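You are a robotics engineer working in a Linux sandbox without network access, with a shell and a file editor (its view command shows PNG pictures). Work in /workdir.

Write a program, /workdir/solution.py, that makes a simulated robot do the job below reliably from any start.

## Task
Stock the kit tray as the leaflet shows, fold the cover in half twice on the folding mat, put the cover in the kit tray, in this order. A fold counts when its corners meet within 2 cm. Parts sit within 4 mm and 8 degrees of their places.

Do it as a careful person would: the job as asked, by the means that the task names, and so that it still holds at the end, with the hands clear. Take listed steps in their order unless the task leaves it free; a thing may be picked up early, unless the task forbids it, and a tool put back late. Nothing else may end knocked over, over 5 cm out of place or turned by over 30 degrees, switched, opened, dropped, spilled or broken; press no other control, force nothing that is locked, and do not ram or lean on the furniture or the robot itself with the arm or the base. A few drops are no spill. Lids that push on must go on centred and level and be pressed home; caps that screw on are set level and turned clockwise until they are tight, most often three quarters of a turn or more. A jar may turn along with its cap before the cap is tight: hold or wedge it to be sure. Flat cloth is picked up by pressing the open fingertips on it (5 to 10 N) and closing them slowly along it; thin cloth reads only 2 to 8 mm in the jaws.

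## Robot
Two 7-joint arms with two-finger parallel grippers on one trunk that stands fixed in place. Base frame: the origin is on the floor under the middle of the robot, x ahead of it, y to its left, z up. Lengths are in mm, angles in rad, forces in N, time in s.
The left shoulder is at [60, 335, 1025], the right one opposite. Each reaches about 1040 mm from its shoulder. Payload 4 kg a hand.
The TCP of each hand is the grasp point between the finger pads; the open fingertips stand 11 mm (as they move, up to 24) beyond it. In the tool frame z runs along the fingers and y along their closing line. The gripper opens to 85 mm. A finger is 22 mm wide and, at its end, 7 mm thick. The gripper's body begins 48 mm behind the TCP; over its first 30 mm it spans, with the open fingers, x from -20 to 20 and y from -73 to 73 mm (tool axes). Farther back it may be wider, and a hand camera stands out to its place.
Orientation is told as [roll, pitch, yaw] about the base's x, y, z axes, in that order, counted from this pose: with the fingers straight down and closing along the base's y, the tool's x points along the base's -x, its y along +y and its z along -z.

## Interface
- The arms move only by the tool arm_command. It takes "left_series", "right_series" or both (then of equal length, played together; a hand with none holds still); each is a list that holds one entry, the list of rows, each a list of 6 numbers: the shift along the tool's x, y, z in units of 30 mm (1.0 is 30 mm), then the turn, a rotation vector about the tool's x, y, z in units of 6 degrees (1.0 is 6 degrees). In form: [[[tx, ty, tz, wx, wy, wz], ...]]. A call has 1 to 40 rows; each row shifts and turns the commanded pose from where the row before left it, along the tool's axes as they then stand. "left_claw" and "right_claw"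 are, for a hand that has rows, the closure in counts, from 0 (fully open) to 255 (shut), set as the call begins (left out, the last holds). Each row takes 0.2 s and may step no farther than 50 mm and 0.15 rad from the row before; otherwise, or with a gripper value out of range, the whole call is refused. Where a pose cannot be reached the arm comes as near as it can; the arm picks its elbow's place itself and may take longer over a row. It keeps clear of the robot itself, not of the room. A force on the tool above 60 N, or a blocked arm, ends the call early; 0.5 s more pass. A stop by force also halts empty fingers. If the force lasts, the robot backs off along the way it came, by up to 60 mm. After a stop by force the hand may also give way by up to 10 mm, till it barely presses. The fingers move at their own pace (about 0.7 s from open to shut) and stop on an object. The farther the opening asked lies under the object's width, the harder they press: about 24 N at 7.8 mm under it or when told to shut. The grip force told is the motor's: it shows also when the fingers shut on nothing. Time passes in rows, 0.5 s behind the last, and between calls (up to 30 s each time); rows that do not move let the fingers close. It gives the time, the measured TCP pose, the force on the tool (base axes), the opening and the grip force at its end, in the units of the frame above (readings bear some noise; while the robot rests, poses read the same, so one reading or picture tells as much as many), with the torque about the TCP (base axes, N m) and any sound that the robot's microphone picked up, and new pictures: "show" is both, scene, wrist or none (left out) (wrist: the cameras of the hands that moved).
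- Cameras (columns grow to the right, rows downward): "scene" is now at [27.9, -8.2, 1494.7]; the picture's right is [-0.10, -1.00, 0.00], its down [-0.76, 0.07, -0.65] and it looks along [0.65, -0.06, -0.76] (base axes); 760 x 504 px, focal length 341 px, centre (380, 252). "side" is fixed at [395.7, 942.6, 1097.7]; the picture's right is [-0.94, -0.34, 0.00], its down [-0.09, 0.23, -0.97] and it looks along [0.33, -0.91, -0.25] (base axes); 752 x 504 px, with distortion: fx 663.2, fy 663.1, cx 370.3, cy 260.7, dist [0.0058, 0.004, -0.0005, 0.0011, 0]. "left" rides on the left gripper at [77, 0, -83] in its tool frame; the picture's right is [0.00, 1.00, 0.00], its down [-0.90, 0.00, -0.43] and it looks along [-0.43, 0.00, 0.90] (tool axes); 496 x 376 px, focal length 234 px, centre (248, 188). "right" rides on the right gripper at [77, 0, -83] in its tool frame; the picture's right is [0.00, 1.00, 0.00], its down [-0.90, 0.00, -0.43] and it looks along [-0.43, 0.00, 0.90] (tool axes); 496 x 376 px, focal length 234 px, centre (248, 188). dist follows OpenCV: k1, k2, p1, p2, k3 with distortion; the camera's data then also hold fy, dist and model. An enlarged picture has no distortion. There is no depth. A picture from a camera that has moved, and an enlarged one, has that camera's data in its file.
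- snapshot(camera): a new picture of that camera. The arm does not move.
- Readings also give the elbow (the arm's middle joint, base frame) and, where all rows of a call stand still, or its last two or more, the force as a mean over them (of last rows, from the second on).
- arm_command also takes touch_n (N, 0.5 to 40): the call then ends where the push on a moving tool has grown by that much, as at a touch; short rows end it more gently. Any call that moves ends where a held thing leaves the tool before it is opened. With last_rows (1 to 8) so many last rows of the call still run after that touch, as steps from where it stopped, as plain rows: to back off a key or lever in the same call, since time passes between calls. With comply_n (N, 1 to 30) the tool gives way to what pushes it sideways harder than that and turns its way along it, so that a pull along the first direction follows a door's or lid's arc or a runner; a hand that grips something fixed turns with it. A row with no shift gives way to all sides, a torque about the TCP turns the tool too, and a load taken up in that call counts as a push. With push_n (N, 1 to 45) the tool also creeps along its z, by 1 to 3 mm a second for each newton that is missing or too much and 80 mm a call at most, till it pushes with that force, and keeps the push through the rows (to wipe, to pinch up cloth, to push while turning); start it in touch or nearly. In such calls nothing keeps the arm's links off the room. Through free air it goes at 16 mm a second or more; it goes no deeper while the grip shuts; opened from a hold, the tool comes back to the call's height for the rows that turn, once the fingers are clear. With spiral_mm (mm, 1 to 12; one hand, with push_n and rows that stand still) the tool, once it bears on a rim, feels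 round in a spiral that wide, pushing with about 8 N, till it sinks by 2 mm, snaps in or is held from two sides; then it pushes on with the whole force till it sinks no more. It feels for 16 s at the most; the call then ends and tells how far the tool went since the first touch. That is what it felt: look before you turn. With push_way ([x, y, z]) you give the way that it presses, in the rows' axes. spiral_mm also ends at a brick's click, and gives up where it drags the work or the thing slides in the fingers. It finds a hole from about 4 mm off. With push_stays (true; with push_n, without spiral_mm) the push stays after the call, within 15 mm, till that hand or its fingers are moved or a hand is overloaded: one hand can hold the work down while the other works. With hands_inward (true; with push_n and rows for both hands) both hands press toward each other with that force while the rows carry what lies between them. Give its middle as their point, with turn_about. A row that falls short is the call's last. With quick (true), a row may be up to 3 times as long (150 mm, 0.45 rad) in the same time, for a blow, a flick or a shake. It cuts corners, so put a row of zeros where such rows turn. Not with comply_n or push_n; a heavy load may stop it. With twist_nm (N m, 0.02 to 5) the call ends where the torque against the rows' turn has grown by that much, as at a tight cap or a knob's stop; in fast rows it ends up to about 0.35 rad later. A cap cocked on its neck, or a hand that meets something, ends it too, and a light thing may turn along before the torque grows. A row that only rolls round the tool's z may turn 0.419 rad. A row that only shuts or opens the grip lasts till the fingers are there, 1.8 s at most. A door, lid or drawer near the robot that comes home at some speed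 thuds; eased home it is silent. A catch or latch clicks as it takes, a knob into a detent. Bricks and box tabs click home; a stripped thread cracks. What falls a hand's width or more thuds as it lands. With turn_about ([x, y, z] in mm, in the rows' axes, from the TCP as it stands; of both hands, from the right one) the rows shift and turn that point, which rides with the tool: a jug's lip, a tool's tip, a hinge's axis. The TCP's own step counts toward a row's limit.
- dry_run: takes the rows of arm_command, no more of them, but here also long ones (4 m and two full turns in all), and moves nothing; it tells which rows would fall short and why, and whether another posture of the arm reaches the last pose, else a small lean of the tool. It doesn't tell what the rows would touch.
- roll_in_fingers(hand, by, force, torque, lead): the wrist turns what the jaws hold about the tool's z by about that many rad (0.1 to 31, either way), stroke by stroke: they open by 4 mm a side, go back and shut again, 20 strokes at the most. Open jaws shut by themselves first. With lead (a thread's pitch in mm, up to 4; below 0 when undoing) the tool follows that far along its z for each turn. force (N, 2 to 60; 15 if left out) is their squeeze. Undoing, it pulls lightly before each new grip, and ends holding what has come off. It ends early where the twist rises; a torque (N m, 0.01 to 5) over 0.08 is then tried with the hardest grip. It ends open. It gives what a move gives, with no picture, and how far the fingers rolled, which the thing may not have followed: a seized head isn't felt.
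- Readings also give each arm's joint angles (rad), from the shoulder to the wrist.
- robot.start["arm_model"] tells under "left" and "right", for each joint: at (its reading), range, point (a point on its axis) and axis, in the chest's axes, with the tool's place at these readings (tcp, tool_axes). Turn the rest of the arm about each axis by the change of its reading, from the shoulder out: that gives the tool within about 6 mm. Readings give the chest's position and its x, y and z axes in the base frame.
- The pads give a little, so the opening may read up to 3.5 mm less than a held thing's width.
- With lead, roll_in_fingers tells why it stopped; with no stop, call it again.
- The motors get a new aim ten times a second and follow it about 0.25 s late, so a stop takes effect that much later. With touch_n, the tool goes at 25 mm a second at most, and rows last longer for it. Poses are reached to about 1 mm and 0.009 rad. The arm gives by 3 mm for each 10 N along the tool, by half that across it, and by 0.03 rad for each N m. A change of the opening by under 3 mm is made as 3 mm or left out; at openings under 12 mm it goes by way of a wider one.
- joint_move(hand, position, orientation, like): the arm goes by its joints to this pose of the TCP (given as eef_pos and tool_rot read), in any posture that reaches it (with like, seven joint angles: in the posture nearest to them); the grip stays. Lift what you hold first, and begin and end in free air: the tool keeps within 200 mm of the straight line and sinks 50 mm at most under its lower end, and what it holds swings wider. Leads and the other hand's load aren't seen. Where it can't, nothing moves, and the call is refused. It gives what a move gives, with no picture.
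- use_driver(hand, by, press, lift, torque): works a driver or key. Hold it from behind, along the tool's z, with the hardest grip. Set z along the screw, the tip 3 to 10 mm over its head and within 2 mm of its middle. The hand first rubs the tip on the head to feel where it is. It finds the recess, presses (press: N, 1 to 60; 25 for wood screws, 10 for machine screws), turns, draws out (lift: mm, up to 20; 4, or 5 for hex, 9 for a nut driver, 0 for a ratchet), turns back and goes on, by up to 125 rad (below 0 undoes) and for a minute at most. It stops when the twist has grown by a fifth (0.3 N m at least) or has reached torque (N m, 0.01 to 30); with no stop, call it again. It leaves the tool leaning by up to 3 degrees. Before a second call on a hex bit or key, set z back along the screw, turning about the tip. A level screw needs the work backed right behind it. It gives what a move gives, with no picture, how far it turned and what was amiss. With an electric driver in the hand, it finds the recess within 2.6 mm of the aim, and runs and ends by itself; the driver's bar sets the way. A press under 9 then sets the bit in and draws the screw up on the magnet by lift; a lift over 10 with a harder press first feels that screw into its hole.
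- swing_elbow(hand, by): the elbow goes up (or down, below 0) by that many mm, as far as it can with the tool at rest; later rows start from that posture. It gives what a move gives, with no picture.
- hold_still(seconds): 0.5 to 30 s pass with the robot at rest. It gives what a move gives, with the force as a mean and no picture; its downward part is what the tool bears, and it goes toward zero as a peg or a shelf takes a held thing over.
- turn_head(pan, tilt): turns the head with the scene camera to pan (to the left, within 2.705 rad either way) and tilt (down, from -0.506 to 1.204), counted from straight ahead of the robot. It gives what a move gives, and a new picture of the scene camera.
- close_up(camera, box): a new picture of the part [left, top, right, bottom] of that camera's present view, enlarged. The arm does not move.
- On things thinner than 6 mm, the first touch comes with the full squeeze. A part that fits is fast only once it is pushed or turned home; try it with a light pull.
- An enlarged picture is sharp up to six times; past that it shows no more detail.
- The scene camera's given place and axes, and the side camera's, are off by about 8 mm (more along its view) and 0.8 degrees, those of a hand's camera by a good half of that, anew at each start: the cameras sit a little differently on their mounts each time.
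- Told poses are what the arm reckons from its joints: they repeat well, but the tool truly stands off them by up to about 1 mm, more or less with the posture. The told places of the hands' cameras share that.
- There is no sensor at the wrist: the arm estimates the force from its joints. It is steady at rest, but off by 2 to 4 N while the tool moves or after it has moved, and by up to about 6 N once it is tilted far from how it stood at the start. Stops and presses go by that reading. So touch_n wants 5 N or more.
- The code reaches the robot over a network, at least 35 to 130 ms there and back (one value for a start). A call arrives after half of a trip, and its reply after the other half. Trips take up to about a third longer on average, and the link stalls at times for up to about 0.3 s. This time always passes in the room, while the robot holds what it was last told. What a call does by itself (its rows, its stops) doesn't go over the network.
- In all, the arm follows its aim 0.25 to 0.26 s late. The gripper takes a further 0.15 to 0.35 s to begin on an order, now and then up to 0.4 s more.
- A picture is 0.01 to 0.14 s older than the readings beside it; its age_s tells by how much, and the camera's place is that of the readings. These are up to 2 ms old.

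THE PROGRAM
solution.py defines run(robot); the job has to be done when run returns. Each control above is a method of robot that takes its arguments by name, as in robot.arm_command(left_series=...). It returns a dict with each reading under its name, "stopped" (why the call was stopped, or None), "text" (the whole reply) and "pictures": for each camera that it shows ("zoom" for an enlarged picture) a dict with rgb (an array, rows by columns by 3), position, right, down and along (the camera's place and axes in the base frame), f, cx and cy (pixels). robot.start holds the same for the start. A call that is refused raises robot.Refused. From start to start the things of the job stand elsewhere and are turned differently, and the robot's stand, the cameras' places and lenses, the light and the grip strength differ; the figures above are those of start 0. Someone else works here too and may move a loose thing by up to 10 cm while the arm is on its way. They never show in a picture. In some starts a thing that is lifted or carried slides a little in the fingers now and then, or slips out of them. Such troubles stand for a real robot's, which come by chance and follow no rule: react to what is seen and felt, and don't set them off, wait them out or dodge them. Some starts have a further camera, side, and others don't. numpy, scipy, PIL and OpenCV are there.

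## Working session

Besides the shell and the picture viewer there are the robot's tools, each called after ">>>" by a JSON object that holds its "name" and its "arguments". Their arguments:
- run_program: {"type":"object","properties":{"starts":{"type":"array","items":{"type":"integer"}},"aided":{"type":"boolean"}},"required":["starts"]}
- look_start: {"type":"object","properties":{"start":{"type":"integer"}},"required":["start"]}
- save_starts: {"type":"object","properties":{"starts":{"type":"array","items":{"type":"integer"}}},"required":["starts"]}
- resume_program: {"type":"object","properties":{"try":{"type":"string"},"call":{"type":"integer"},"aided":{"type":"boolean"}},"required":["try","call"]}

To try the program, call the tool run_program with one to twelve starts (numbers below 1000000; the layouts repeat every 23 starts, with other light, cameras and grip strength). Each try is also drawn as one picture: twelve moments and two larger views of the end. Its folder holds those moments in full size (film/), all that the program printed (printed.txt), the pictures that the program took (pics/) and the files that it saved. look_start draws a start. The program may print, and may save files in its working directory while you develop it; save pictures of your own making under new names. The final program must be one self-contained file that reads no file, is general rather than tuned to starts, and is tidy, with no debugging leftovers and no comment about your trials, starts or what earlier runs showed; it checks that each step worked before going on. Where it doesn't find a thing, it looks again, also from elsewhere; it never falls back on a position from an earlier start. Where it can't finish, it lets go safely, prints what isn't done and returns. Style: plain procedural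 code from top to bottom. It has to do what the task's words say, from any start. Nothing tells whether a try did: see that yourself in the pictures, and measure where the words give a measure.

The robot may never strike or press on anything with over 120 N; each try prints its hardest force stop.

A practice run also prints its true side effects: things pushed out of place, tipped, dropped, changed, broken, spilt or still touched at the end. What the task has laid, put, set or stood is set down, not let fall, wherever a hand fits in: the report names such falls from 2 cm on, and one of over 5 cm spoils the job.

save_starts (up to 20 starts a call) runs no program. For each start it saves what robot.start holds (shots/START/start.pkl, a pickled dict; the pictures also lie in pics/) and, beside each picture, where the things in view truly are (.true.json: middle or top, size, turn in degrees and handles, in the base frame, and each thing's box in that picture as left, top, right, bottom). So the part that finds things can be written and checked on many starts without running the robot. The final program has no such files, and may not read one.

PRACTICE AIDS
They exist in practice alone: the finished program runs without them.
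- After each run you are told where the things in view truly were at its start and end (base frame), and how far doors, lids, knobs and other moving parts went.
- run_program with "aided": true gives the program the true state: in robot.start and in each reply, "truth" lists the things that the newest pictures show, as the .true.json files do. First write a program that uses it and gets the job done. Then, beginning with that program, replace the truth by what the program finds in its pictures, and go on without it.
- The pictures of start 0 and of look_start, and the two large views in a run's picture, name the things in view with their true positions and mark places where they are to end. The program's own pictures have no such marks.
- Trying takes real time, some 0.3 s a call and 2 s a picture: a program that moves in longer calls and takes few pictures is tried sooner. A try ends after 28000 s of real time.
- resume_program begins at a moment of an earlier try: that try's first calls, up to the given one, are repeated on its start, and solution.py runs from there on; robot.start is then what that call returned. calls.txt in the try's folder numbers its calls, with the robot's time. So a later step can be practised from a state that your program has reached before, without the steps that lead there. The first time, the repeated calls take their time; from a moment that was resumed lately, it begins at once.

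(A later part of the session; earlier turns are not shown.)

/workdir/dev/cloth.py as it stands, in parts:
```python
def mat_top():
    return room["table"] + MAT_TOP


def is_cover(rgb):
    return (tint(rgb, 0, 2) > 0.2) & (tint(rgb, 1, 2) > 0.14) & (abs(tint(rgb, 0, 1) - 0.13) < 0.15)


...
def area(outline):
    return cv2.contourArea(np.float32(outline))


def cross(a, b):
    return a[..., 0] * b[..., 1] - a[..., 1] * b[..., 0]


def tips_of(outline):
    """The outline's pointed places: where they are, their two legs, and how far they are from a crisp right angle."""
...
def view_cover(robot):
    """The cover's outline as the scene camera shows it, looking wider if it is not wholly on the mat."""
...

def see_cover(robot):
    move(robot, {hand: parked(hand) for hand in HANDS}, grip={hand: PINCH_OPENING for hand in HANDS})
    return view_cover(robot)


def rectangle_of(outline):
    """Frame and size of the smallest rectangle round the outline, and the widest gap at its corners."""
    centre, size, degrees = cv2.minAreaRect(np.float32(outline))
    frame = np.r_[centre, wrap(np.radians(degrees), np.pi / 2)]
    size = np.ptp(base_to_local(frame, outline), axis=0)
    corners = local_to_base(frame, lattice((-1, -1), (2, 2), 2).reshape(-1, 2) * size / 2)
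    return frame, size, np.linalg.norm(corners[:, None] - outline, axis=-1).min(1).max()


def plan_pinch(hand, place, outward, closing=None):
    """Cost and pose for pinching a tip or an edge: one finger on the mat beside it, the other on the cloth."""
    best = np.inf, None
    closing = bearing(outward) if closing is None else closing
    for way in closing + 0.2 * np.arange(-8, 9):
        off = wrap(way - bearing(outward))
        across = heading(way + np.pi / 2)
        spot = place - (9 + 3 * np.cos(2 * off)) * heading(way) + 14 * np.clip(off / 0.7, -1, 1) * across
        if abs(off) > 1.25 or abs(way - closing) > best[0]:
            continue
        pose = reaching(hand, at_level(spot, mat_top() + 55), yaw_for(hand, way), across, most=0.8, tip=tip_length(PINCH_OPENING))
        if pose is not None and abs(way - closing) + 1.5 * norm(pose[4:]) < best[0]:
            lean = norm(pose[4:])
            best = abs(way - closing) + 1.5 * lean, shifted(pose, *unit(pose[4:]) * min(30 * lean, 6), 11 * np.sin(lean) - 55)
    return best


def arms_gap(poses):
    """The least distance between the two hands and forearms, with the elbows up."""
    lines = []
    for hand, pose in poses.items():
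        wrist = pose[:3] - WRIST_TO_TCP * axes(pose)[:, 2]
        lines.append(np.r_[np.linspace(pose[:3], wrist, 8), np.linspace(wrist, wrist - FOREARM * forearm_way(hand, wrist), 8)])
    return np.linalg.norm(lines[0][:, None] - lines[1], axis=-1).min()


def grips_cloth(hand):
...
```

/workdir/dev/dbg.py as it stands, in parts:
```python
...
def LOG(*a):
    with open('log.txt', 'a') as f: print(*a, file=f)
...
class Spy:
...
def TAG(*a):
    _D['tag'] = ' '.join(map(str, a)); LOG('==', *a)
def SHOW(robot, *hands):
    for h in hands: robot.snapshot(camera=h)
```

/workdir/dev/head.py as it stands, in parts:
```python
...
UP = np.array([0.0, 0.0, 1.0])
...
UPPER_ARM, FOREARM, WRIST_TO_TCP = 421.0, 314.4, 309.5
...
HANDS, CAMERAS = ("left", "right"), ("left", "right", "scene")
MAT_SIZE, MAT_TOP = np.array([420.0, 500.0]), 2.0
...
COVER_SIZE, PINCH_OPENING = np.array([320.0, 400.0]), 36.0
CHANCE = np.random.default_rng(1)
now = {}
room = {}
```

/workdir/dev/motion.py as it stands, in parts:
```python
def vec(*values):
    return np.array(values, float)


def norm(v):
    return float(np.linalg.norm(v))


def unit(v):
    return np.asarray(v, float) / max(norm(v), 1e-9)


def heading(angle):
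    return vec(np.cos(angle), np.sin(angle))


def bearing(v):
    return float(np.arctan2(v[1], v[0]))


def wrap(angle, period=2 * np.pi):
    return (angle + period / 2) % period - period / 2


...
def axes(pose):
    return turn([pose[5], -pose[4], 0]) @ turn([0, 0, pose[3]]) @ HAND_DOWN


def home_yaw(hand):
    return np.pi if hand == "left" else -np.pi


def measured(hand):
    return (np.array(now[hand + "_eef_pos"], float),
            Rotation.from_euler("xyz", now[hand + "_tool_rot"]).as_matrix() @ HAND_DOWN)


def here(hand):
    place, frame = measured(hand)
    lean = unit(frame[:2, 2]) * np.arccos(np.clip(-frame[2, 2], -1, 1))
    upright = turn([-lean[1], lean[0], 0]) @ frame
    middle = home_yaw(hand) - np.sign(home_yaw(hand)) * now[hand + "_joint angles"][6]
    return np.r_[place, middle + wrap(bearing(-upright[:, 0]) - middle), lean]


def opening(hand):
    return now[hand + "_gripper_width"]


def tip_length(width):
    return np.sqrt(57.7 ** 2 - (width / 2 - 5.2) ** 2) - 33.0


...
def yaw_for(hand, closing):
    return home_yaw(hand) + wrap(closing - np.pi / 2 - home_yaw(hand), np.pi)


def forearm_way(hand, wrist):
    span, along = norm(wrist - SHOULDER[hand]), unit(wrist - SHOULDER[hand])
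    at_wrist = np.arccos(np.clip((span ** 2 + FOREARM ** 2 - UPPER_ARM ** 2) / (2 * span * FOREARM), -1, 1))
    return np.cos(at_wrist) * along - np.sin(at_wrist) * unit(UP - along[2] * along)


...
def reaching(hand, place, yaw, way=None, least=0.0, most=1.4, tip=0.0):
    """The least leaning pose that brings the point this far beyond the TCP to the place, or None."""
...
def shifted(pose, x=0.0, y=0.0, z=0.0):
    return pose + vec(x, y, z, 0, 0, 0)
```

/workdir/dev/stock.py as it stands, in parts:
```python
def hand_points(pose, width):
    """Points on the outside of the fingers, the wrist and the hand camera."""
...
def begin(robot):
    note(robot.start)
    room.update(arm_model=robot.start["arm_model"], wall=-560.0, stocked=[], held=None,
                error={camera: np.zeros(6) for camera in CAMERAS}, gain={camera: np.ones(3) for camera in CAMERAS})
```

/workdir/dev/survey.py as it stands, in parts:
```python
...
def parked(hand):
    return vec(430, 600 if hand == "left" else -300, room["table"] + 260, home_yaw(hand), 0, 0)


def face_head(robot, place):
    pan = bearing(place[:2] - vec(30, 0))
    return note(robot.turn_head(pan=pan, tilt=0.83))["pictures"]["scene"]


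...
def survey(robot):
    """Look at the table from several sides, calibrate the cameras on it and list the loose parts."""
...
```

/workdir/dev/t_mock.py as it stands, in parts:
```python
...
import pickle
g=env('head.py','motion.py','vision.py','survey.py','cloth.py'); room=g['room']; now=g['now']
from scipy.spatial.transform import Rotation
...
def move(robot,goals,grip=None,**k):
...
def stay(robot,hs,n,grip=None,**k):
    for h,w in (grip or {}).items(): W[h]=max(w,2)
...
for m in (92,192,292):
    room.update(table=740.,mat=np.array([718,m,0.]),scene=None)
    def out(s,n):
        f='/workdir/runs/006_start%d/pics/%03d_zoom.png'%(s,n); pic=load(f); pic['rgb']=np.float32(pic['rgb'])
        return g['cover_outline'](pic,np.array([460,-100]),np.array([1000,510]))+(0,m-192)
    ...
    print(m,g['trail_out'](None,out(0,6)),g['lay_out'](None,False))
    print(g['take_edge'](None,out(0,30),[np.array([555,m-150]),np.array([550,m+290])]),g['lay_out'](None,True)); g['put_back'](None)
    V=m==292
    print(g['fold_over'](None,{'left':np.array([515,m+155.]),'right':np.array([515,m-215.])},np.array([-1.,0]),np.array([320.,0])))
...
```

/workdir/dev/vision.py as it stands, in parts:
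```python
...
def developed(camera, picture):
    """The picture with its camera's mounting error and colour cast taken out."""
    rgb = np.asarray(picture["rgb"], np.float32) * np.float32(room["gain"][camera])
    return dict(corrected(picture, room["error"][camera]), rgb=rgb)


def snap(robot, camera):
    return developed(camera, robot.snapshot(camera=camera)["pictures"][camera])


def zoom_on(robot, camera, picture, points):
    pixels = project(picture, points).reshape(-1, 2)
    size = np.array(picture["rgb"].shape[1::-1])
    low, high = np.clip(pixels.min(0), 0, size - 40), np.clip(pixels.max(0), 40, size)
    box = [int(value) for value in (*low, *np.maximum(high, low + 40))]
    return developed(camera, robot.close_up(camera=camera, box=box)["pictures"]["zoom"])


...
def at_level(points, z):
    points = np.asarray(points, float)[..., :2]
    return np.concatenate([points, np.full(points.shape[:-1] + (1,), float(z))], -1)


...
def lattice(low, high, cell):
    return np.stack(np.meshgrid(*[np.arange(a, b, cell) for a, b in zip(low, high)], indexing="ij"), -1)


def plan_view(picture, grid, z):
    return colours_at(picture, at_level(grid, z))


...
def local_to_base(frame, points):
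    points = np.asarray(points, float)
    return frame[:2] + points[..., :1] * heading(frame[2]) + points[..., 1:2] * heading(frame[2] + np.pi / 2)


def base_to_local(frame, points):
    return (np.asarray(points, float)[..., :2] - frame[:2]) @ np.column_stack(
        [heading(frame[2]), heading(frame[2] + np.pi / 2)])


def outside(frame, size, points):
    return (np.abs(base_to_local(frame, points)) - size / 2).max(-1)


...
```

```bash
cd /workdir/dev && sed -i 's/^COVER_SIZE, PINCH_OPENING = .*/COVER_SIZE = np.array([344.0, 412.0])\n# A pinch: how far the jaws open, and how far inside the edge their middle stands.\nEDGE_PINCH = 36.0, 9.0/' head.py && python3 - <<'EOF'
s=open('cloth.py').read()
head=s[:s.index('def see_cover')]
body='''def see_cover(robot):
    move(robot, {hand: parked(hand) for hand in HANDS}, grip={hand: EDGE_PINCH[0] for hand in HANDS})
    return view_cover(robot)


def corners_of(outline):
    """Near right, far right, far left and near left corner of the four straight sides that fit the outline best."""
    centre, _, degrees = cv2.minAreaRect(np.float32(outline))
    local = base_to_local(np.r_[centre, wrap(np.radians(degrees), np.pi / 2)], outline)
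    ends, lines = [np.argmax(local @ way) for way in ((-1, -1), (1, -1), (1, 1), (-1, 1))], []
    for first, last in zip(ends, np.roll(ends, -1)):
        points = outline[(first + np.int32(np.linspace(0.12, 0.88, 40) * ((last - first) % len(outline)))) % len(outline)]
        lines.append(cv2.fitLine(np.float32(points), cv2.DIST_L1, 0, 0.01, 0.01).reshape(2, 2))
    return np.array([point + way * cross(other - point, along) / (cross(way, along) + 1e-9)
                     for (way, point), (along, other) in zip(lines, np.roll(lines, 1, axis=0))], float)


def sides_of(corners):
    """Lengths of the right, far, left and near side."""
    return np.linalg.norm(np.roll(corners, -1, axis=0) - corners, axis=1)


def raggedness(outline, corners):
    """How far the outline strays from the four-sided figure at most."""
    strays = [abs(cv2.pointPolygonTest(np.float32(corners), point.tolist(), True)) for point in outline[::2]]
    return max(max(strays), np.linalg.norm(corners[:, None] - outline, axis=-1).min(1).max() * 0.7)


def plan_pinch(hand, place, outward, closing=None, kind=EDGE_PINCH):
    """The best way to pinch a tip or an edge, with the jaws closing as nearly as may be along the given bearing."""
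    jaws, inset = kind
    plan = dict(place=place, outward=outward, jaws=jaws, cost=np.inf, pose=None)
    closing = bearing(outward) if closing is None else closing
    for change in sorted(0.2 * np.arange(-8, 9), key=abs):
        way, off = closing + change, wrap(closing + change - bearing(outward))
        if abs(off) > 1.25 or abs(change) > plan["cost"]:
            continue
        across = heading(way + np.pi / 2)
        spot = place - inset * heading(way) + 14 * np.clip(off / 0.7, -1, 1) * across
        pose = reaching(hand, at_level(spot, mat_top() + 80), yaw_for(hand, way), across, most=0.8, tip=tip_length(jaws))
        if pose is not None and abs(change) + 1.5 * norm(pose[4:]) < plan["cost"]:
            lean = norm(pose[4:])
            plan.update(cost=abs(change) + 1.5 * lean, pose=shifted(pose, *unit(pose[4:]) * min(30 * lean, 6), 11 * np.sin(lean) - 80))
    if outside(room["mat"], MAT_SIZE, place) > 0 and place[0] < room["mat"][0] - MAT_SIZE[0] / 2:
        plan["cost"] += 3
    return plan


def arms_gap(plans):
    """The least distance between the two hands and forearms, with the elbows up."""
    lines = []
    for hand, plan in plans.items():
        wrist = plan["pose"][:3] - WRIST_TO_TCP * axes(plan["pose"])[:, 2]
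        lines.append(np.linspace([plan["pose"][:3], wrist - FOREARM * forearm_way(hand, wrist)], wrist, 8).reshape(-1, 3))
    return np.linalg.norm(lines[0][:, None] - lines[1], axis=-1).min()


def edge_near(picture, place, outward):
    """The cover's outermost point near the place, or None if the cover does not end there."""
    grid = lattice(place - 42, place + 42.5, 1.0)
    yellow = cv2.morphologyEx(np.uint8(is_cover(plan_view(picture, grid, mat_top() + 2))), cv2.MORPH_OPEN, np.ones((3, 3)))
    points = grid[(yellow > 0) & (np.linalg.norm(grid - place, axis=-1) < 42)] - place
    if len(points) < 50:
        return None
    best = points[np.argmax(points @ outward - 0.3 * abs(cross(points, outward)))]
    return place + best if norm(best) < 36 else None


def grips_cloth(hand):
    return 0.7 < opening(hand) < 20


def pinch_once(robot, hand, plan, attempt):
    found = edge_near(snap(robot, hand), plan["place"], plan["outward"])
    LOG('edge', hand, plan["place"], found)
    if found is None:
        return None
    pose = shifted(plan["pose"], *(found - plan["place"] - 7 * attempt * plan["outward"]))
    if not move(robot, {hand: [shifted(pose, z=30), shifted(pose, z=4 + plan["jaws"] / 20)]}):
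        return None
    press = dict(push_n=float(8 + attempt + np.clip(now[hand + "_force"][2], -2, 4)), push_way=(axes(pose).T @ -UP).tolist())
    stay(robot, [hand], 7, **press)
    stay(robot, [hand], 4, grip={hand: 0}, **press)
    SHOW(robot, hand)
    return opening(hand) > 1.2


def pinch(robot, plans):
    """Look at each spot from close by, press the open fingertips on it and close them. True if each hand holds."""
    if any(plan["pose"] is None for plan in plans.values()):
        return False
    if not move(robot, {hand: shifted(plan["pose"], z=90) for hand, plan in plans.items()}, rest=2,
                grip={hand: plan["jaws"] for hand, plan in plans.items()}):
        return False
    for hand, plan in plans.items():
        for attempt in range(3):
            holds = pinch_once(robot, hand, plan, attempt)
            if holds:
                break
            if holds is None or attempt == 2:
                return False
            move(robot, {hand: shifted(here(hand), z=6)}, rest=2, grip={hand: plan["jaws"]})
            move(robot, {hand: shifted(plan["pose"], z=90)}, rest=2)
    return True


def held_at(hand, place, height, yaw):
    """The pose that holds the pinched cloth this high over the mat."""
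    return reaching(hand, at_level(place, mat_top() + height), yaw, tip=tip_length(0))


def pinch_point(hand):
    place, tool = measured(hand)
    return place + tip_length(0) * tool[:, 2]


def carry_cloth(robot, routes, **options):
    """Move the pinches along (x, y, height, yaw) routes; True if that worked and the cloth is still held."""
    goals = {hand: [held_at(hand, point[:2], *point[2:]) for point in route] for hand, route in routes.items()}
    if any(pose is None for poses in goals.values() for pose in poses):
        LOG('no reach', routes)
        return False
    return move(robot, goals, **options) and all(grips_cloth(hand) for hand in routes)


def lay_down(robot, places, stroke, height):
    """Lower the pinches to their places, let go, and stroke the ends that were held flat."""
    def skimming(hand, place):
        pose = held_at(hand, place, 15, here(hand)[3])
        return shifted(pose, z=mat_top() + height - hand_points(pose, 24)[:, 2].min())

    if not (move(robot, {hand: skimming(hand, place) for hand, place in places.items()}, step=10) and all(map(grips_cloth, places))):
        return False
    LOG('laid', [pinch_point(hand) for hand in places])
    stay(robot, places, 3, grip={hand: 24 for hand in places})
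    SHOW(robot, *places)
    move(robot, {hand: skimming(hand, place + stroke) for hand, place in places.items()}, step=10)
    SHOW(robot, *places)
    move(robot, {hand: held_at(hand, place + stroke, 90, here(hand)[3]) for hand, place in places.items()})
    return True


def give_up_hold(robot):
    """Bring down whatever the hands still hold of the cover, over the mat, and let go."""
    holding = list(filter(grips_cloth, HANDS))
    for hand in sorted(HANDS, key=lambda name: (name in holding, name == "left")):
        point, yaw = pinch_point(hand), here(hand)[3]
        if holding and hand == holding[0] and (point[2] > mat_top() + 80 or outside(room["mat"], MAT_SIZE, point) > 40):
            x, y = room["mat"][:2] - vec(50, 30)
            carry_cloth(robot, {hand: [(*point[:2], 350, yaw), (x, y - 60, 480, yaw), (x, y - 60, 400, yaw), (x, y + 60, 30, yaw)]})
        stay(robot, [hand], 3, grip={hand: EDGE_PINCH[0]})
        carry_cloth(robot, {hand: [(*pinch_point(hand)[:2], max(120, pinch_point(hand)[2] - mat_top()), yaw)]})
        move(robot, {hand: parked(hand)})


def trail_out(robot, outline):
    """Hang the cover from the left hand and trail it over the mat; its last tip is a corner, which the right hand takes."""
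    middle = outline.mean(0)
    tips = tips_of(outline) + [dict(place=point, outward=unit(point - middle), flaw=4) for point in outline[::40]]
    plans = [plan_pinch("left", tip["place"], tip["outward"]) for tip in tips]
    costs = [plan["cost"] + tip["flaw"] + 1.5 * max(tip["outward"] @ unit(middle), 0) * (tip["flaw"] > 1) for plan, tip in zip(plans, tips)]
    if not pinch(robot, {"left": plans[np.argmin(costs + 1.5 * CHANCE.random(len(costs)))]}):
        return False
    x, y = room["mat"][0] - 60, min(room["mat"][1] - 220, 10)
    if not carry_cloth(robot, {"left": [(*pinch_point("left")[:2], 150, here("left")[3]), (x, y + 40, 560, np.pi)]}, rest=4):
        return False
    route = [(x, y + dy, height, np.pi) for dy, height in ((-10, 520), (130, 400), (340, 200), (500, 70))]
    if not carry_cloth(robot, {"left": route}, step=35):
        return False
    outline, held = view_cover(robot), pinch_point("left")[:2]
    end = outline[np.argmax(np.linalg.norm(outline - held, axis=1))]
    tips = [tip for tip in tips_of(outline) if norm(tip["place"] - held) > norm(end - held) - 20]
    tip = min(tips, key=lambda tip: tip["flaw"], default=dict(place=end, outward=unit(end - held)))
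    return pinch(robot, {"right": plan_pinch("right", tip["place"], tip["outward"])})


def take_edge(robot, outline, last):
    """Pinch the two tips that look most like the ends of one edge, but not the two that were held last."""
    tips, options = tips_of(outline), []
    for first in tips:
        for second in tips:
            line = second["place"] - first["place"]
            fit = (abs(norm(line) - COVER_SIZE + 6) / 20 + (1.2, 0)).min()
            known = [any(norm(tip["place"] - point) < 60 for point in last) for tip in (first, second)]
            if fit < 3.5 and line[1] < 100 and not all(known):
                flaws = [tip["flaw"] + min(3 * min(norm(leg - way) for leg in tip["legs"]), 2)
                         for tip, way in ((first, unit(line)), (second, -unit(line)))]
                options.append((fit + sum(min(flaw, 1.5) if was else flaw for flaw, was in zip(flaws, known)), first, second))
    best = 7.5, None
    for cost, first, second in sorted(options, key=lambda option: option[0])[:6]:
        plans, across = {}, bearing(second["place"] - first["place"]) + np.pi / 2
        for hand, tip in zip(HANDS, (first, second)):
            off = np.clip(wrap(across - bearing(tip["outward"]), np.pi), -0.9, 0.9)
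            plans[hand] = plan_pinch(hand, tip["place"], tip["outward"], bearing(tip["outward"]) + off)
            cost += plans[hand]["cost"] / 2
        if cost < best[0] and arms_gap(plans) > 150:
            best = cost, plans
    LOG('tips', [(np.int32(t["place"]).tolist(), round(float(t["flaw"]), 1)) for t in tips], 'best', round(best[0], 1), [p["place"] for p in (best[1] or {}).values()])
    return best[1] is not None and pinch(robot, best[1])


def lay_out(robot, square):
    """Draw the cover taut between the hands and drag it up over the table's near edge onto the mat."""
    points = {hand: pinch_point(hand)[:2] for hand in HANDS}
    line = points["left"] - points["right"]
    yaws = {hand: here(hand)[3] + wrap(np.pi / 2 - bearing(line)) for hand in HANDS}
    yaws = {hand: yaw + square * wrap(np.pi / 2 - yaw, np.pi) for hand, yaw in yaws.items()}
    yaws = {hand: home_yaw(hand) + np.clip(yaw - home_yaw(hand), -2.2, 2.2) for hand, yaw in yaws.items()}
    near, middle = room["mat"][0] - MAT_SIZE[0] / 2, room["mat"][1] - 30

    def abreast(width, *points):
        return {hand: [(near + x, middle + side * width / 2, height, yaws[hand]) for x, height in points]
                for hand, side in zip(HANDS, (1, -1))}

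    routes = {hand: [(*points[hand] - side * 10 * unit(line), 110, here(hand)[3])] + route
              for (hand, route), side in zip(abreast(max(norm(line) - 25, 200), (60, 420)).items(), (1, -1))}
    if not carry_cloth(robot, routes, rest=2):
        return None
    carry_cloth(robot, abreast(535, (60, 420)), step=3, touch_n=5)
    width = norm(pinch_point("left") - pinch_point("right")) - 12
    LOG('width', width)
    if not all(map(grips_cloth, HANDS)):
        return None
    far, middle = (390, middle - 35) if 280 < width < 335 else (338, middle if width < 430 else middle + 25)
    carry_cloth(robot, abreast(width, (60, 420), (-110, 420), (-110, 110), (far - 130, 60), (far - 25, 28)), step=35)
    places = {hand: vec(*route[0][:2]) for hand, route in abreast(width, (far, 0)).items()}
    return list(places.values()) if all(map(grips_cloth, HANDS)) and lay_down(robot, places, vec(STROKE, 0), 5) else None


def lies_flat(outline):
    corners = corners_of(outline)
    sides = sides_of(corners).reshape(2, 2)
    excess = sides - (COVER_SIZE if sides[0, 0] < sides[0, 1] else COVER_SIZE[::-1])
    LOG('quad', corners.astype(int).tolist(), sides.ravel(), 'ragged %.1f' % raggedness(outline, corners))
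    return (raggedness(outline, corners) < 16 and -12 < excess.min() and excess.max() < 28
            and outside(room["mat"], MAT_SIZE, corners[[0, 3]]).max() < 6 and abs(bearing(corners[1] - corners[0])) < 0.2)


def spread_cover(robot):
    """Open the cover until it lies flat on the mat, square to the robot; gives its corners."""
    last, streak = None, 0
    for attempt in range(ROUNDS):
        TAG('spread', attempt)
        outline = see_cover(robot)
        if lies_flat(outline):
            return corners_of(outline)
        if area(outline) > 0.35 * COVER_SIZE.prod() and streak < 5 and take_edge(robot, outline, last or []):
            last, streak = lay_out(robot, True), streak + 1
        elif not any(map(grips_cloth, HANDS)) and trail_out(robot, outline):
            last, streak = lay_out(robot, False), 0
        else:
            last = None
        if last is None:
            give_up_hold(robot)
    raise RuntimeError("the cover could not be spread out")


def fold_over(robot, plans, shifts, stroke, height):
    """Pinch the cover and carry each pinch over in an arc, by its shift."""
    if not pinch(robot, plans):
        return False
    starts = {hand: pinch_point(hand)[:2] for hand in plans}
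    arc = [(0.04, 0.1), (0.25, 0.3), (0.5, 0.42), (0.75, 0.3), (0.93, 0.11)]
    routes = {hand: [(*starts[hand] + shift * part, norm(shift) * rise, here(hand)[3]) for part, rise in arc]
              for hand, shift in shifts.items()}
    if not carry_cloth(robot, routes, step=25):
        return False
    SHOW(robot, *plans)
    return lay_down(robot, {hand: starts[hand] + shifts[hand] for hand in plans}, stroke * unit(sum(shifts.values())), height)


def first_fold(robot, corners):
    """Both hands lay the near corners on the far ones."""
    sides, plans, shifts = sides_of(corners), {}, {}
    depth = COVER_SIZE[int(sides[0] > sides[1])]
    for hand, near, far, other in (("left", *corners[[3, 2, 0]]), ("right", *corners[[0, 1, 3]])):
        plans[hand] = plan_pinch(hand, near, -unit(unit(far - near) + unit(other - near)), bearing(near - far))
        shifts[hand] = unit(far - near) * (min(norm(far - near), depth) - 50)
    return fold_over(robot, plans, shifts, STROKE, 7)


def second_fold(robot, corners):
    """The left hand lays the left end on the right one."""
    right, left = corners[[0, 3]] * (1 - FOLD2[2]) + corners[[1, 2]] * FOLD2[2]
    plan = plan_pinch("left", left, unit(left - right), kind=FOLD2[:2])
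    reach = FOLD2[1] + FOLD2[0] / 2 - 4
    return fold_over(robot, {"left": plan}, {"left": unit(right - left) * (norm(right - left) - FOLD2[1] - FOLD2[0] / 2 - reach)}, reach + 13, 10)


def stow_cover(robot, corners):
    """The right hand takes all layers at the open end and trails the cover into the tray's large bay."""
    right, left = corners[:2].mean(0), corners[2:].mean(0)
    if not pinch(robot, {"right": plan_pinch("right", right, unit(right - left), kind=STOW)}):
        return False
    start, yaw, reach = pinch_point("right")[:2], here("right")[3], STOW[1] + STOW[0] / 2 - 4
    length = norm(right - left) - reach
    if not carry_cloth(robot, {"right": [(*start, 40, yaw), (*start + unit(left - right) * length * 0.6, length, yaw),
                                         (*start + unit(left - right) * length * 0.6, length + 70, yaw)]}, step=25):
        return False
    SHOW(robot, "scene")
    yaw += wrap(room["tray"][2] + np.pi / 2 - bearing(left - right))
    end = reach - norm(right - left) / 2
    route = [(*local_to_base(room["tray"], (40, end + dy)), height, yaw) for dy, height in
             ((length + 10, length + 70), (length + 10, length + 15), (length - 20, length - 12), (25, 45))]
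    if not carry_cloth(robot, {"right": route}, step=22):
        return False
    return lay_down(robot, {"right": local_to_base(room["tray"], (40, end))}, -(reach + 5) * heading(room["tray"][2] + np.pi / 2), 13)
'''
open('cloth.py','w').write(head+body)
EOF
cat > exp5.py <<'EOF'


ROUNDS, STROKE, FOLD2, STOW = 6, 36, None, None
def run(robot):
    global FOLD2, STOW
    robot = Spy(robot); begin(robot)
    k = int(abs(now['left_eef_pos'][1] * 10 + now['right_eef_pos'][2] * 10))
    FOLD2 = [(36, 9, 0.6), (32, 21, 0.6)][k % 2]; STOW = [(44, 28), (60, 36)][k // 2 % 2]
    try:
        survey(robot)
        LOG('ROOM', {k: v for k, v in room.items() if k not in ('arm_model', 'scene')})
        LOG('MODE', FOLD2, STOW)
        room["scene"] = developed("scene", face_head(robot, room["mat"][:2] - vec(0, 30)))
        corners = spread_cover(robot)
        for name, step in (('fold 1', first_fold), ('fold 2', second_fold), ('stow', stow_cover)):
            TAG(name)
            if not step(robot, corners):
                print(name, 'failed'); give_up_hold(robot); break
            if name == 'stow':
                move(robot, {'right': parked('right')})
                zoom_on(robot, 'scene', room['scene'], at_level(local_to_base(room['tray'], lattice((-170, -170), (171, 171), 340).reshape(-1, 2)), 760))
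                break
            outline = see_cover(robot); lies_flat(outline); corners = corners_of(outline)
    except RuntimeError as e:
        print('not done', e)
EOF
python3 - <<'EOF'
s=open('/workdir/dev/t_mock.py').read()
s=s.replace("'survey.py','cloth.py'","'survey.py','stock.py','cloth.py'").replace("V=0\n","V=0\ng.update(STROKE=36,FOLD2=(32,21,.6),STOW=(60,36),snap=lambda *a:None,edge_near=lambda p,q,o:q); now.update(left_force=[0,0,0],right_force=[0,0,0])\n")
s=s.replace("scene=None)","scene=None,tray=np.array([778,m-540,0.]))").replace("g['put_back']","g['give_up_hold']")
s=s[:s.index('    V=m==292')]+'''    print(g['lies_flat'](out(0,30)))
    V=m==292 and len(sys.argv)>1
    Q=lambda x0,x1,y0,y1:np.array([[x0,m+y0],[x1,m+y0],[x1,m+y1],[x0,m+y1]],float)
    print(g['first_fold'](None,Q(522,866,-236,176)),g['second_fold'](None,Q(680,850,-236,176)),g['stow_cover'](None,Q(680,850,-245,-40)))
    print(g['first_fold'](None,Q(512,924,-237,107)),g['second_fold'](None,Q(700,906,-237,107)),g['stow_cover'](None,Q(700,906,-245,-75)))
'''
open('/workdir/dev/t_mock.py','w').write(s)
EOF
python3 t_mock.py v | grep -v '^edge' | cut -c1-200 | tail -64
```

```text
True [array([846.  , 444.69]), array([846.  ,  79.31])]
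quad [[600, 113], [790, 262], [840, 397], [585, 584]] [241.8  143.24 315.71 470.74] ragged 30.3
False
    left [[531.0, 454.0, 855.3, 1.6, 0.0, 0.0]]
    right [[531.0, 70.0, 855.3, -4.7, 0.0, 0.0]]
    left [[531.0, 454.0, 795.3, 1.6, 0.0, 0.0], [531.0, 454.0, 771.1, 1.6, 0.0, 0.0]]
    right [[531.0, 70.0, 795.3, -4.7, 0.0, 0.0], [531.0, 70.0, 771.1, -4.7, 0.0, 0.0]]
    left [[542.8, 454.0, 795.9, 1.6, 0.0, 0.0], [604.5, 454.0, 854.7, 1.6, 0.0, 0.0], [678.0, 454.0, 889.9, 1.6, 0.0, 0.0], [751.5, 454.0, 854.7, 1.6, 0.0, 0.0], [801.5, 453.5, 798.6, 1.6, 0.1, 0.0]]
    right [[542.8, 70.0, 795.9, -4.7, 0.0, 0.0], [604.5, 70.0, 854.7, -4.7, 0.0, 0.0], [675.6, 68.4, 889.8, -4.7, 0.1, 0.1], [745.7, 66.6, 853.7, -4.7, 0.2, 0.1], [796.1, 65.4, 796.9, -4.7, 0.4, 0.2]]
    left [[820.7, 453.3, 776.7, 1.6, 0.2, 0.0]]
    right [[815.4, 64.9, 780.7, -4.7, 0.4, 0.2]]
laid [array([825.  , 454.  , 752.59]), array([825.  ,  70.  , 758.79])]
    left [[854.3, 453.0, 778.1, 1.6, 0.3, 0.0]]
    right [[849.4, 64.1, 781.5, -4.7, 0.5, 0.3]]
    left [[853.4, 452.9, 855.2, 1.6, 0.3, 0.0]]
    right [[849.0, 64.0, 852.5, -4.7, 0.5, 0.3]]
    left [[782.5, 447.0, 856.5, 3.1, 0.1, -0.0]]
    left [[782.5, 447.0, 796.5, 3.1, 0.1, -0.0], [782.5, 447.0, 772.1, 3.1, 0.1, -0.0]]
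    left [[783.0, 433.1, 800.6, 3.1, 0.1, 0.0], [783.0, 361.4, 869.0, 3.1, 0.1, 0.0], [782.0, 276.2, 910.0, 3.1, 0.1, -0.0], [782.1, 191.0, 868.9, 3.1, 0.1, -0.0], [781.6, 129.7, 803.9, 3.1, 0.1, -0.0
    left [[781.2, 106.0, 778.3, 3.1, 0.1, -0.0]]
laid [array([784.46, 105.  , 754.12])]
    left [[780.4, 60.6, 779.0, 3.1, 0.2, -0.1]]
    left [[779.9, 60.7, 856.0, 3.1, 0.2, -0.1]]
UNREACH right [763.56  83.   853.87  -3.14   0.4    0.  ]
    right [[763.6, 83.0, 853.9, -3.1, 0.4, 0.0]]
    right [[763.6, 83.0, 793.9, -3.1, 0.4, 0.0], [763.6, 83.0, 770.9, -3.1, 0.4, 0.0]]
    right [[766.1, 78.9, 805.1, -3.1, 0.3, 0.2], [762.8, 161.5, 906.0, -3.1, 0.4, 0.3], [762.1, 161.1, 975.5, -3.1, 0.5, 0.3]]
    right [[810.1, -137.6, 978.1, -3.1, 0.3, 0.1], [811.5, -137.2, 923.5, -3.1, 0.3, 0.1], [812.3, -166.8, 896.8, -3.1, 0.2, 0.1], [814.6, -263.8, 811.2, -3.1, 0.1, 0.0]]
    right [[814.6, -288.7, 780.8, -3.1, 0.1, 0.0]]
laid [array([ 818.  , -288.5 ,  756.53])]
    right [[815.1, -355.4, 780.5, -3.1, 0.1, -0.0]]
    right [[814.1, -355.4, 856.2, -3.1, 0.2, -0.0]]
True True True
    left [[521.0, 385.0, 855.3, 1.6, 0.0, 0.0]]
    right [[521.0, 69.0, 855.3, -4.7, 0.0, 0.0]]
    left [[521.0, 385.0, 795.3, 1.6, 0.0, 0.0], [521.0, 385.0, 771.1, 1.6, 0.0, 0.0]]
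    right [[521.0, 69.0, 795.3, -4.7, 0.0, 0.0], [521.0, 69.0, 771.1, -4.7, 0.0, 0.0]]
    left [[535.5, 385.0, 802.7, 1.6, 0.0, 0.0], [611.5, 385.0, 875.1, 1.6, 0.0, 0.0], [702.0, 385.0, 918.5, 1.6, 0.0, 0.0], [790.1, 384.8, 874.9, 1.6, 0.1, 0.0], [851.4, 384.6, 805.5, 1.6, 0.3, 0.0]]
    right [[535.5, 69.0, 802.7, -4.7, 0.0, 0.0], [611.5, 69.0, 875.1, -4.7, 0.0, 0.0], [697.9, 66.4, 918.0, -4.7, 0.2, 0.1], [784.2, 64.4, 873.1, -4.7, 0.4, 0.2], [846.1, 63.1, 802.5, -4.7, 0.5, 0.3]]
    left [[875.3, 384.5, 778.4, 1.6, 0.3, 0.0]]
    right [[869.9, 62.6, 781.8, -4.7, 0.6, 0.3]]
laid [array([883.  , 385.  , 755.17]), array([883.  ,  69.  , 762.21])]
    left [[908.6, 384.4, 779.5, 1.6, 0.4, 0.0]]
    right [[903.7, 61.8, 782.0, -4.7, 0.7, 0.3]]
    left [[908.2, 384.4, 853.9, 1.6, 0.5, 0.0]]
    right [[903.7, 61.8, 849.7, -4.7, 0.7, 0.3]]
UNREACH left [824.76 378.   857.27   3.14   0.18  -0.  ]
    left [[824.8, 378.0, 857.3, 3.1, 0.2, -0.0]]
    left [[824.8, 378.0, 797.3, 3.1, 0.2, -0.0], [824.8, 378.0, 772.9, 3.1, 0.2, -0.0]]
    left [[825.2, 366.9, 793.6, 3.1, 0.2, 0.0], [824.8, 309.6, 848.3, 3.1, 0.2, -0.0], [823.8, 241.6, 881.0, 3.1, 0.2, -0.0], [823.5, 173.7, 848.0, 3.1, 0.2, -0.0], [823.5, 124.7, 795.9, 3.1, 0.2, -0.
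    left [[823.1, 105.8, 779.6, 3.1, 0.2, -0.1]]
laid [array([829.14, 104.  , 755.99])]
    left [[822.3, 60.4, 780.2, 3.1, 0.3, -0.1]]
    left [[821.5, 60.8, 855.1, 3.1, 0.3, -0.1]]
UNREACH right [799.51  83.   854.04  -3.14   0.52   0.  ]
    right [[799.5, 83.0, 854.0, -3.1, 0.5, 0.0]]
    right [[799.5, 83.0, 794.0, -3.1, 0.5, 0.0], [799.5, 83.0, 771.0, -3.1, 0.5, 0.0]]
    right [[802.6, 77.9, 804.1, -3.1, 0.4, 0.2], [800.4, 140.6, 870.5, -3.1, 0.5, 0.3], [799.7, 140.1, 939.9, -3.1, 0.5, 0.3]]
    right [[811.4, -154.6, 943.5, -3.1, 0.3, 0.1], [812.3, -154.4, 888.8, -3.1, 0.2, 0.1], [813.2, -184.0, 862.0, -3.1, 0.2, 0.0], [814.1, -246.5, 811.2, -3.1, 0.2, 0.0]]
    right [[814.6, -271.3, 780.8, -3.1, 0.1, 0.0]]
laid [array([ 818.  , -271.  ,  756.59])]
    right [[815.1, -338.0, 780.4, -3.1, 0.1, -0.0]]
    right [[814.1, -338.0, 856.2, -3.1, 0.2, -0.0]]
True True True
```

```bash
cd /workdir && dev/mk.sh dev/head.py dev/motion.py dev/dbg.py dev/vision.py dev/survey.py dev/stock.py dev/cloth.py dev/exp5.py; cat > dev/cl.sh <<'EOF'
#!/bin/bash
# compact cloth log
for r in /workdir/runs/$1_start${2:-*}; do echo "--- $(basename $r)"; awk '/^      cover/{c=$0; next} /^==/{if(c) print c; c=""; print; next} /^(quad|width|MODE|no reach|laid)|out of reach|held thing|blocked|above 60/{print} END{print c}' $r/log.txt | sed 's/np.float64//g; s/array//g; s/, /,/g; s/  */ /g' | cut -c1-150 | awk '/^==/{printf "\n"} {printf "%s ", $0}'; echo; done
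EOF
chmod +x dev/cl.sh
```

```text
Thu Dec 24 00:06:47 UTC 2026
```

>>> {"name": "run_program", "arguments": {"starts": [0,1,5,6,7,9,16,21], "aided": true}}

```text
start 0: the program ran to its end; ended at 213 s after 129 calls; force stops 0; side effects: none; picture: runs/011_start0/film.png
truly, at the start (base frame, mm): thread spool middle [547.0, -353.0, 773.0], turned 141.0 degrees; webbing coil middle [675.0, -124.0, 752.0], turned -157.0 degrees; piping reel middle [575.0, -138.0, 752.0], turned -118.0 degrees; webbing coil middle [545.0, -474.0, 752.0], turned -28.0 degrees; piping reel middle [551.0, -230.0, 752.0], turned 92.0 degrees; tack box middle [592.0, -597.0, 762.0], turned 103.0 degrees; cover middle [692.0, 199.0, 764.0], its own corners [[776.0, 234.0, 743.0], [728.0, 108.0, 743.0], [747.0, 175.0, 790.0], [626.0, 341.0, 748.0]], 23% lying open; kit tray top [818.0, -348.0, 744.0], turned -90.0 degrees; kit tray middle [778.0, -348.0, 765.0], turned -90.0 degrees
truly, at the end (base frame, mm): thread spool middle [547.0, -353.0, 773.0], turned 141.0 degrees; webbing coil middle [675.0, -124.0, 752.0], turned -157.0 degrees; piping reel middle [575.0, -138.0, 752.0], turned -118.0 degrees; webbing coil middle [545.0, -474.0, 752.0], turned -28.0 degrees; piping reel middle [551.0, -230.0, 752.0], turned 92.0 degrees; tack box middle [592.0, -597.0, 762.0], turned 103.0 degrees; cover middle [832.0, -282.0, 759.0], its own corners [[844.0, -83.0, 756.0], [857.0, -475.0, 756.0], [870.0, -427.0, 753.0], [948.0, -148.0, 741.0]], 37% lying open; folding mat top [718.0, 192.0, 742.0], turned -90.0 degrees; kit tray top [819.0, -361.0, 744.0], turned -91.0 degrees; kit tray middle [779.0, -361.0, 765.0], turned -91.0 degrees

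start 1: the program ran to its end; ended at 250 s after 160 calls; force stops 0; side effects: none; picture: runs/011_start1/film.png
truly, at the start (base frame, mm): thread spool middle [567.0, -433.0, 773.0], turned 112.0 degrees; webbing coil middle [657.0, -196.0, 752.0], turned 8.0 degrees; piping reel middle [560.0, -214.0, 752.0], turned -111.0 degrees; webbing coil middle [526.0, -599.0, 752.0], turned 162.0 degrees; piping reel middle [558.0, -349.0, 752.0], turned 47.0 degrees; tack box middle [632.0, -630.0, 762.0], turned 128.0 degrees; cover middle [684.0, 142.0, 766.0], its own corners [[754.0, 195.0, 743.0], [732.0, 60.0, 743.0], [674.0, 114.0, 801.0], [604.0, 206.0, 743.0]], 20% lying open; kit tray top [818.0, -398.0, 744.0], turned -90.0 degrees; kit tray middle [778.0, -398.0, 765.0], turned -90.0 degrees
truly, at the end (base frame, mm): thread spool middle [567.0, -433.0, 773.0], turned 112.0 degrees; webbing coil middle [657.0, -196.0, 752.0], turned 8.0 degrees; piping reel middle [560.0, -214.0, 752.0], turned -111.0 degrees; webbing coil middle [526.0, -599.0, 752.0], turned 162.0 degrees; piping reel middle [558.0, -349.0, 752.0], turned 47.0 degrees; tack box middle [632.0, -630.0, 762.0], turned 128.0 degrees; cover middle [821.0, -321.0, 755.0], its own corners [[850.0, -450.0, 753.0], [775.0, -145.0, 745.0], [900.0, -127.0, 745.0], [848.0, -450.0, 751.0]], 43% lying open; folding mat top [718.0, 142.0, 742.0], turned -90.0 degrees; kit tray top [819.0, -405.0, 744.0], turned -90.0 degrees; kit tray middle [779.0, -405.0, 765.0], turned -90.0 degrees

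start 5: the program ran to its end; ended at 252 s after 157 calls; force stops 0; side effects: none; picture: runs/011_start5/film.png
truly, at the start (base frame, mm): thread spool middle [564.0, -357.0, 773.0], turned -162.0 degrees; webbing coil middle [645.0, -83.0, 753.0], turned 154.0 degrees; piping reel middle [569.0, -175.0, 752.0], turned -106.0 degrees; webbing coil middle [586.0, -555.0, 752.0], turned 106.0 degrees; piping reel middle [550.0, -273.0, 752.0], turned -70.0 degrees; tack box middle [535.0, -439.0, 762.0], turned 150.0 degrees; cover middle [679.0, 269.0, 765.0], its own corners [[768.0, 279.0, 743.0], [693.0, 167.0, 743.0], [706.0, 221.0, 779.0], [645.0, 421.0, 743.0]], 24% lying open; folding mat top [718.0, 192.0, 742.0], turned -90.0 degrees; kit tray top [818.0, -348.0, 744.0], turned -90.0 degrees; kit tray middle [778.0, -348.0, 765.0], turned -90.0 degrees
truly, at the end (base frame, mm): thread spool middle [564.0, -357.0, 773.0], turned -162.0 degrees; webbing coil middle [645.0, -83.0, 753.0], turned 154.0 degrees; piping reel middle [569.0, -175.0, 752.0], turned -106.0 degrees; webbing coil middle [586.0, -555.0, 752.0], turned 106.0 degrees; piping reel middle [550.0, -273.0, 752.0], turned -70.0 degrees; tack box middle [535.0, -439.0, 762.0], turned 150.0 degrees; cover middle [741.0, 115.0, 744.0], its own corners [[577.0, 327.0, 748.0], [572.0, 7.0, 755.0], [906.0, 8.0, 748.0], [914.0, 301.0, 758.0]], 86% lying open; folding mat top [718.0, 192.0, 742.0], turned -90.0 degrees; kit tray top [818.0, -348.0, 744.0], turned -90.0 degrees; leaflet middle [1059.0, -336.0, 873.0], turned -90.0 degrees; kit tray middle [778.0, -348.0, 765.0], turned -90.0 degrees
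not done the cover could not be spread out

start 6: the program ran to its end; ended at 251 s after 154 calls; force stops 0; side effects: none; picture: runs/011_start6/film.png
truly, at the start (base frame, mm): thread spool middle [571.0, -280.0, 773.0], turned 165.0 degrees; webbing coil middle [546.0, -72.0, 754.0], turned 170.0 degrees; piping reel middle [564.0, -202.0, 752.0], turned 96.0 degrees; webbing coil middle [565.0, -393.0, 752.0], turned -99.0 degrees; piping reel middle [719.0, -145.0, 752.0], turned 79.0 degrees; tack box middle [615.0, -622.0, 762.0], turned 85.0 degrees; cover middle [666.0, 175.0, 764.0], its own corners [[763.0, 180.0, 743.0], [676.0, 77.0, 743.0], [688.0, 103.0, 776.0], [675.0, 334.0, 743.0]], 24% lying open; folding mat top [718.0, 192.0, 742.0], turned -90.0 degrees; kit tray top [818.0, -348.0, 744.0], turned -90.0 degrees; kit tray middle [778.0, -348.0, 765.0], turned -90.0 degrees
truly, at the end (base frame, mm): thread spool middle [571.0, -280.0, 773.0], turned 165.0 degrees; webbing coil middle [546.0, -72.0, 754.0], turned 170.0 degrees; piping reel middle [564.0, -202.0, 752.0], turned 96.0 degrees; webbing coil middle [565.0, -393.0, 752.0], turned -99.0 degrees; piping reel middle [719.0, -145.0, 752.0], turned 79.0 degrees; tack box middle [615.0, -622.0, 762.0], turned 85.0 degrees; cover middle [816.0, -283.0, 757.0], its own corners [[791.0, -76.0, 742.0], [807.0, -344.0, 745.0], [854.0, -419.0, 745.0], [857.0, -128.0, 742.0]], 37% lying open; folding mat top [718.0, 192.0, 742.0], turned -90.0 degrees; kit tray top [820.0, -367.0, 744.0], turned -91.0 degrees; kit tray middle [780.0, -366.0, 765.0], turned -91.0 degrees

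start 7: the program ran to its end; ended at 218 s after 135 calls; force stops 0; side effects: none; picture: runs/011_start7/film.png
truly, at the start (base frame, mm): thread spool middle [624.0, -535.0, 773.0], turned 140.0 degrees; webbing coil middle [547.0, -82.0, 752.0], turned 168.0 degrees; piping reel middle [730.0, -52.0, 752.0], turned 36.0 degrees; webbing coil middle [549.0, -569.0, 752.0], turned 12.0 degrees; piping reel middle [559.0, -190.0, 752.0], turned 18.0 degrees; tack box middle [526.0, -433.0, 762.0], turned -82.0 degrees; cover middle [698.0, 254.0, 765.0], its own corners [[785.0, 289.0, 743.0], [751.0, 159.0, 743.0], [726.0, 219.0, 788.0], [634.0, 323.0, 743.0]], 21% lying open; kit tray top [818.0, -298.0, 744.0], turned -90.0 degrees
truly, at the end (base frame, mm): thread spool middle [624.0, -535.0, 773.0], turned 140.0 degrees; webbing coil middle [547.0, -82.0, 752.0], turned 168.0 degrees; piping reel middle [631.0, -61.0, 752.0], turned 24.0 degrees; webbing coil middle [549.0, -569.0, 752.0], turned 12.0 degrees; piping reel middle [559.0, -190.0, 752.0], turned 18.0 degrees; tack box middle [526.0, -433.0, 762.0], turned -82.0 degrees; cover middle [810.0, -180.0, 757.0], its own corners [[804.0, -272.0, 745.0], [725.0, 39.0, 746.0], [941.0, -26.0, 741.0], [791.0, -315.0, 764.0]], 41% lying open; folding mat top [718.0, 242.0, 742.0], turned -90.0 degrees; kit tray top [820.0, -315.0, 744.0], turned -91.0 degrees; kit tray middle [780.0, -315.0, 765.0], turned -91.0 degrees

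start 9: the program ran to its end; ended at 258 s after 166 calls; force stops 0; side effects: none; picture: runs/011_start9/film.png
truly, at the start (base frame, mm): thread spool middle [617.0, -517.0, 773.0], turned -146.0 degrees; webbing coil middle [641.0, -26.0, 752.0], turned 90.0 degrees; piping reel middle [550.0, -13.0, 752.0], turned -76.0 degrees; webbing coil middle [538.0, -298.0, 752.0], turned 94.0 degrees; piping reel middle [573.0, -184.0, 752.0], turned -177.0 degrees; tack box middle [629.0, -442.0, 762.0], turned -70.0 degrees; cover middle [704.0, 271.0, 765.0], its own corners [[793.0, 312.0, 743.0], [772.0, 178.0, 743.0], [733.0, 254.0, 792.0], [623.0, 354.0, 743.0]], 23% lying open; folding mat top [718.0, 292.0, 742.0], turned -90.0 degrees; kit tray top [818.0, -248.0, 744.0], turned -90.0 degrees; kit tray middle [778.0, -248.0, 765.0], turned -90.0 degrees
truly, at the end (base frame, mm): thread spool middle [617.0, -517.0, 773.0], turned -146.0 degrees; webbing coil middle [641.0, -26.0, 752.0], turned 90.0 degrees; piping reel middle [550.0, -13.0, 752.0], turned -76.0 degrees; webbing coil middle [538.0, -298.0, 752.0], turned 94.0 degrees; piping reel middle [573.0, -184.0, 752.0], turned -177.0 degrees; tack box middle [629.0, -442.0, 762.0], turned -70.0 degrees; cover middle [789.0, -111.0, 761.0], its own corners [[781.0, -340.0, 745.0], [812.0, -67.0, 752.0], [805.0, 46.0, 743.0], [926.0, -109.0, 769.0]], 32% lying open; folding mat top [718.0, 292.0, 742.0], turned -90.0 degrees; kit tray top [818.0, -249.0, 744.0], turned -90.0 degrees; kit tray middle [778.0, -249.0, 765.0], turned -90.0 degrees

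start 16: the program ran to its end; ended at 247 s after 152 calls; force stops 0; side effects: none; picture: runs/011_start16/film.png
truly, at the start (base frame, mm): thread spool middle [566.0, -448.0, 773.0], turned 49.0 degrees; webbing coil middle [543.0, -212.0, 752.0], turned -106.0 degrees; piping reel middle [752.0, -212.0, 752.0], turned 132.0 degrees; webbing coil middle [565.0, -528.0, 752.0], turned 67.0 degrees; piping reel middle [558.0, -320.0, 752.0], turned 136.0 degrees; tack box middle [570.0, -678.0, 762.0], turned -79.0 degrees; cover middle [656.0, 75.0, 763.0], its own corners [[756.0, 109.0, 744.0], [692.0, -17.0, 743.0], [668.0, 51.0, 795.0], [538.0, 203.0, 743.0]], 29% lying open; kit tray top [818.0, -448.0, 744.0], turned -90.0 degrees; kit tray middle [778.0, -448.0, 765.0], turned -90.0 degrees
truly, at the end (base frame, mm): thread spool middle [566.0, -448.0, 773.0], turned 49.0 degrees; webbing coil middle [543.0, -212.0, 752.0], turned -106.0 degrees; piping reel middle [752.0, -212.0, 752.0], turned 132.0 degrees; webbing coil middle [565.0, -528.0, 752.0], turned 67.0 degrees; piping reel middle [558.0, -320.0, 752.0], turned 136.0 degrees; tack box middle [570.0, -678.0, 762.0], turned -79.0 degrees; cover middle [828.0, 24.0, 745.0], its own corners [[918.0, -148.0, 743.0], [930.0, -150.0, 757.0], [942.0, 196.0, 748.0], [914.0, 207.0, 749.0]], 52% lying open; folding mat top [718.0, 92.0, 742.0], turned -90.0 degrees; kit tray top [818.0, -448.0, 744.0], turned -90.0 degrees
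fold 2 failed

start 21: the program ran to its end; ended at 229 s after 143 calls; force stops 0; side effects: none; picture: runs/011_start21/film.png
truly, at the start (base frame, mm): thread spool middle [607.0, -534.0, 773.0], turned -93.0 degrees; webbing coil middle [640.0, -23.0, 752.0], turned 90.0 degrees; piping reel middle [565.0, -142.0, 752.0], turned -94.0 degrees; webbing coil middle [557.0, -305.0, 752.0], turned 178.0 degrees; piping reel middle [534.0, -221.0, 752.0], turned -144.0 degrees; tack box middle [603.0, -450.0, 762.0], turned 177.0 degrees; cover middle [674.0, 373.0, 763.0], its own corners [[758.0, 374.0, 743.0], [680.0, 270.0, 743.0], [698.0, 325.0, 791.0], [619.0, 486.0, 743.0]], 22% lying open; folding mat top [718.0, 292.0, 742.0], turned -90.0 degrees; kit tray top [818.0, -248.0, 744.0], turned -90.0 degrees
truly, at the end (base frame, mm): thread spool middle [607.0, -534.0, 773.0], turned -93.0 degrees; webbing coil middle [640.0, -23.0, 752.0], turned 90.0 degrees; piping reel middle [565.0, -142.0, 752.0], turned -94.0 degrees; webbing coil middle [557.0, -305.0, 752.0], turned 178.0 degrees; piping reel middle [534.0, -221.0, 752.0], turned -144.0 degrees; tack box middle [603.0, -450.0, 762.0], turned 177.0 degrees; cover middle [792.0, 193.0, 750.0], its own corners [[817.0, 94.0, 746.0], [864.0, 88.0, 753.0], [866.0, 62.0, 743.0], [892.0, 304.0, 748.0]], 30% lying open; folding mat top [718.0, 292.0, 742.0], turned -90.0 degrees; kit tray top [818.0, -248.0, 744.0], turned -90.0 degrees; kit tray middle [778.0, -248.0, 765.0], turned -90.0 degrees
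stow failed
```

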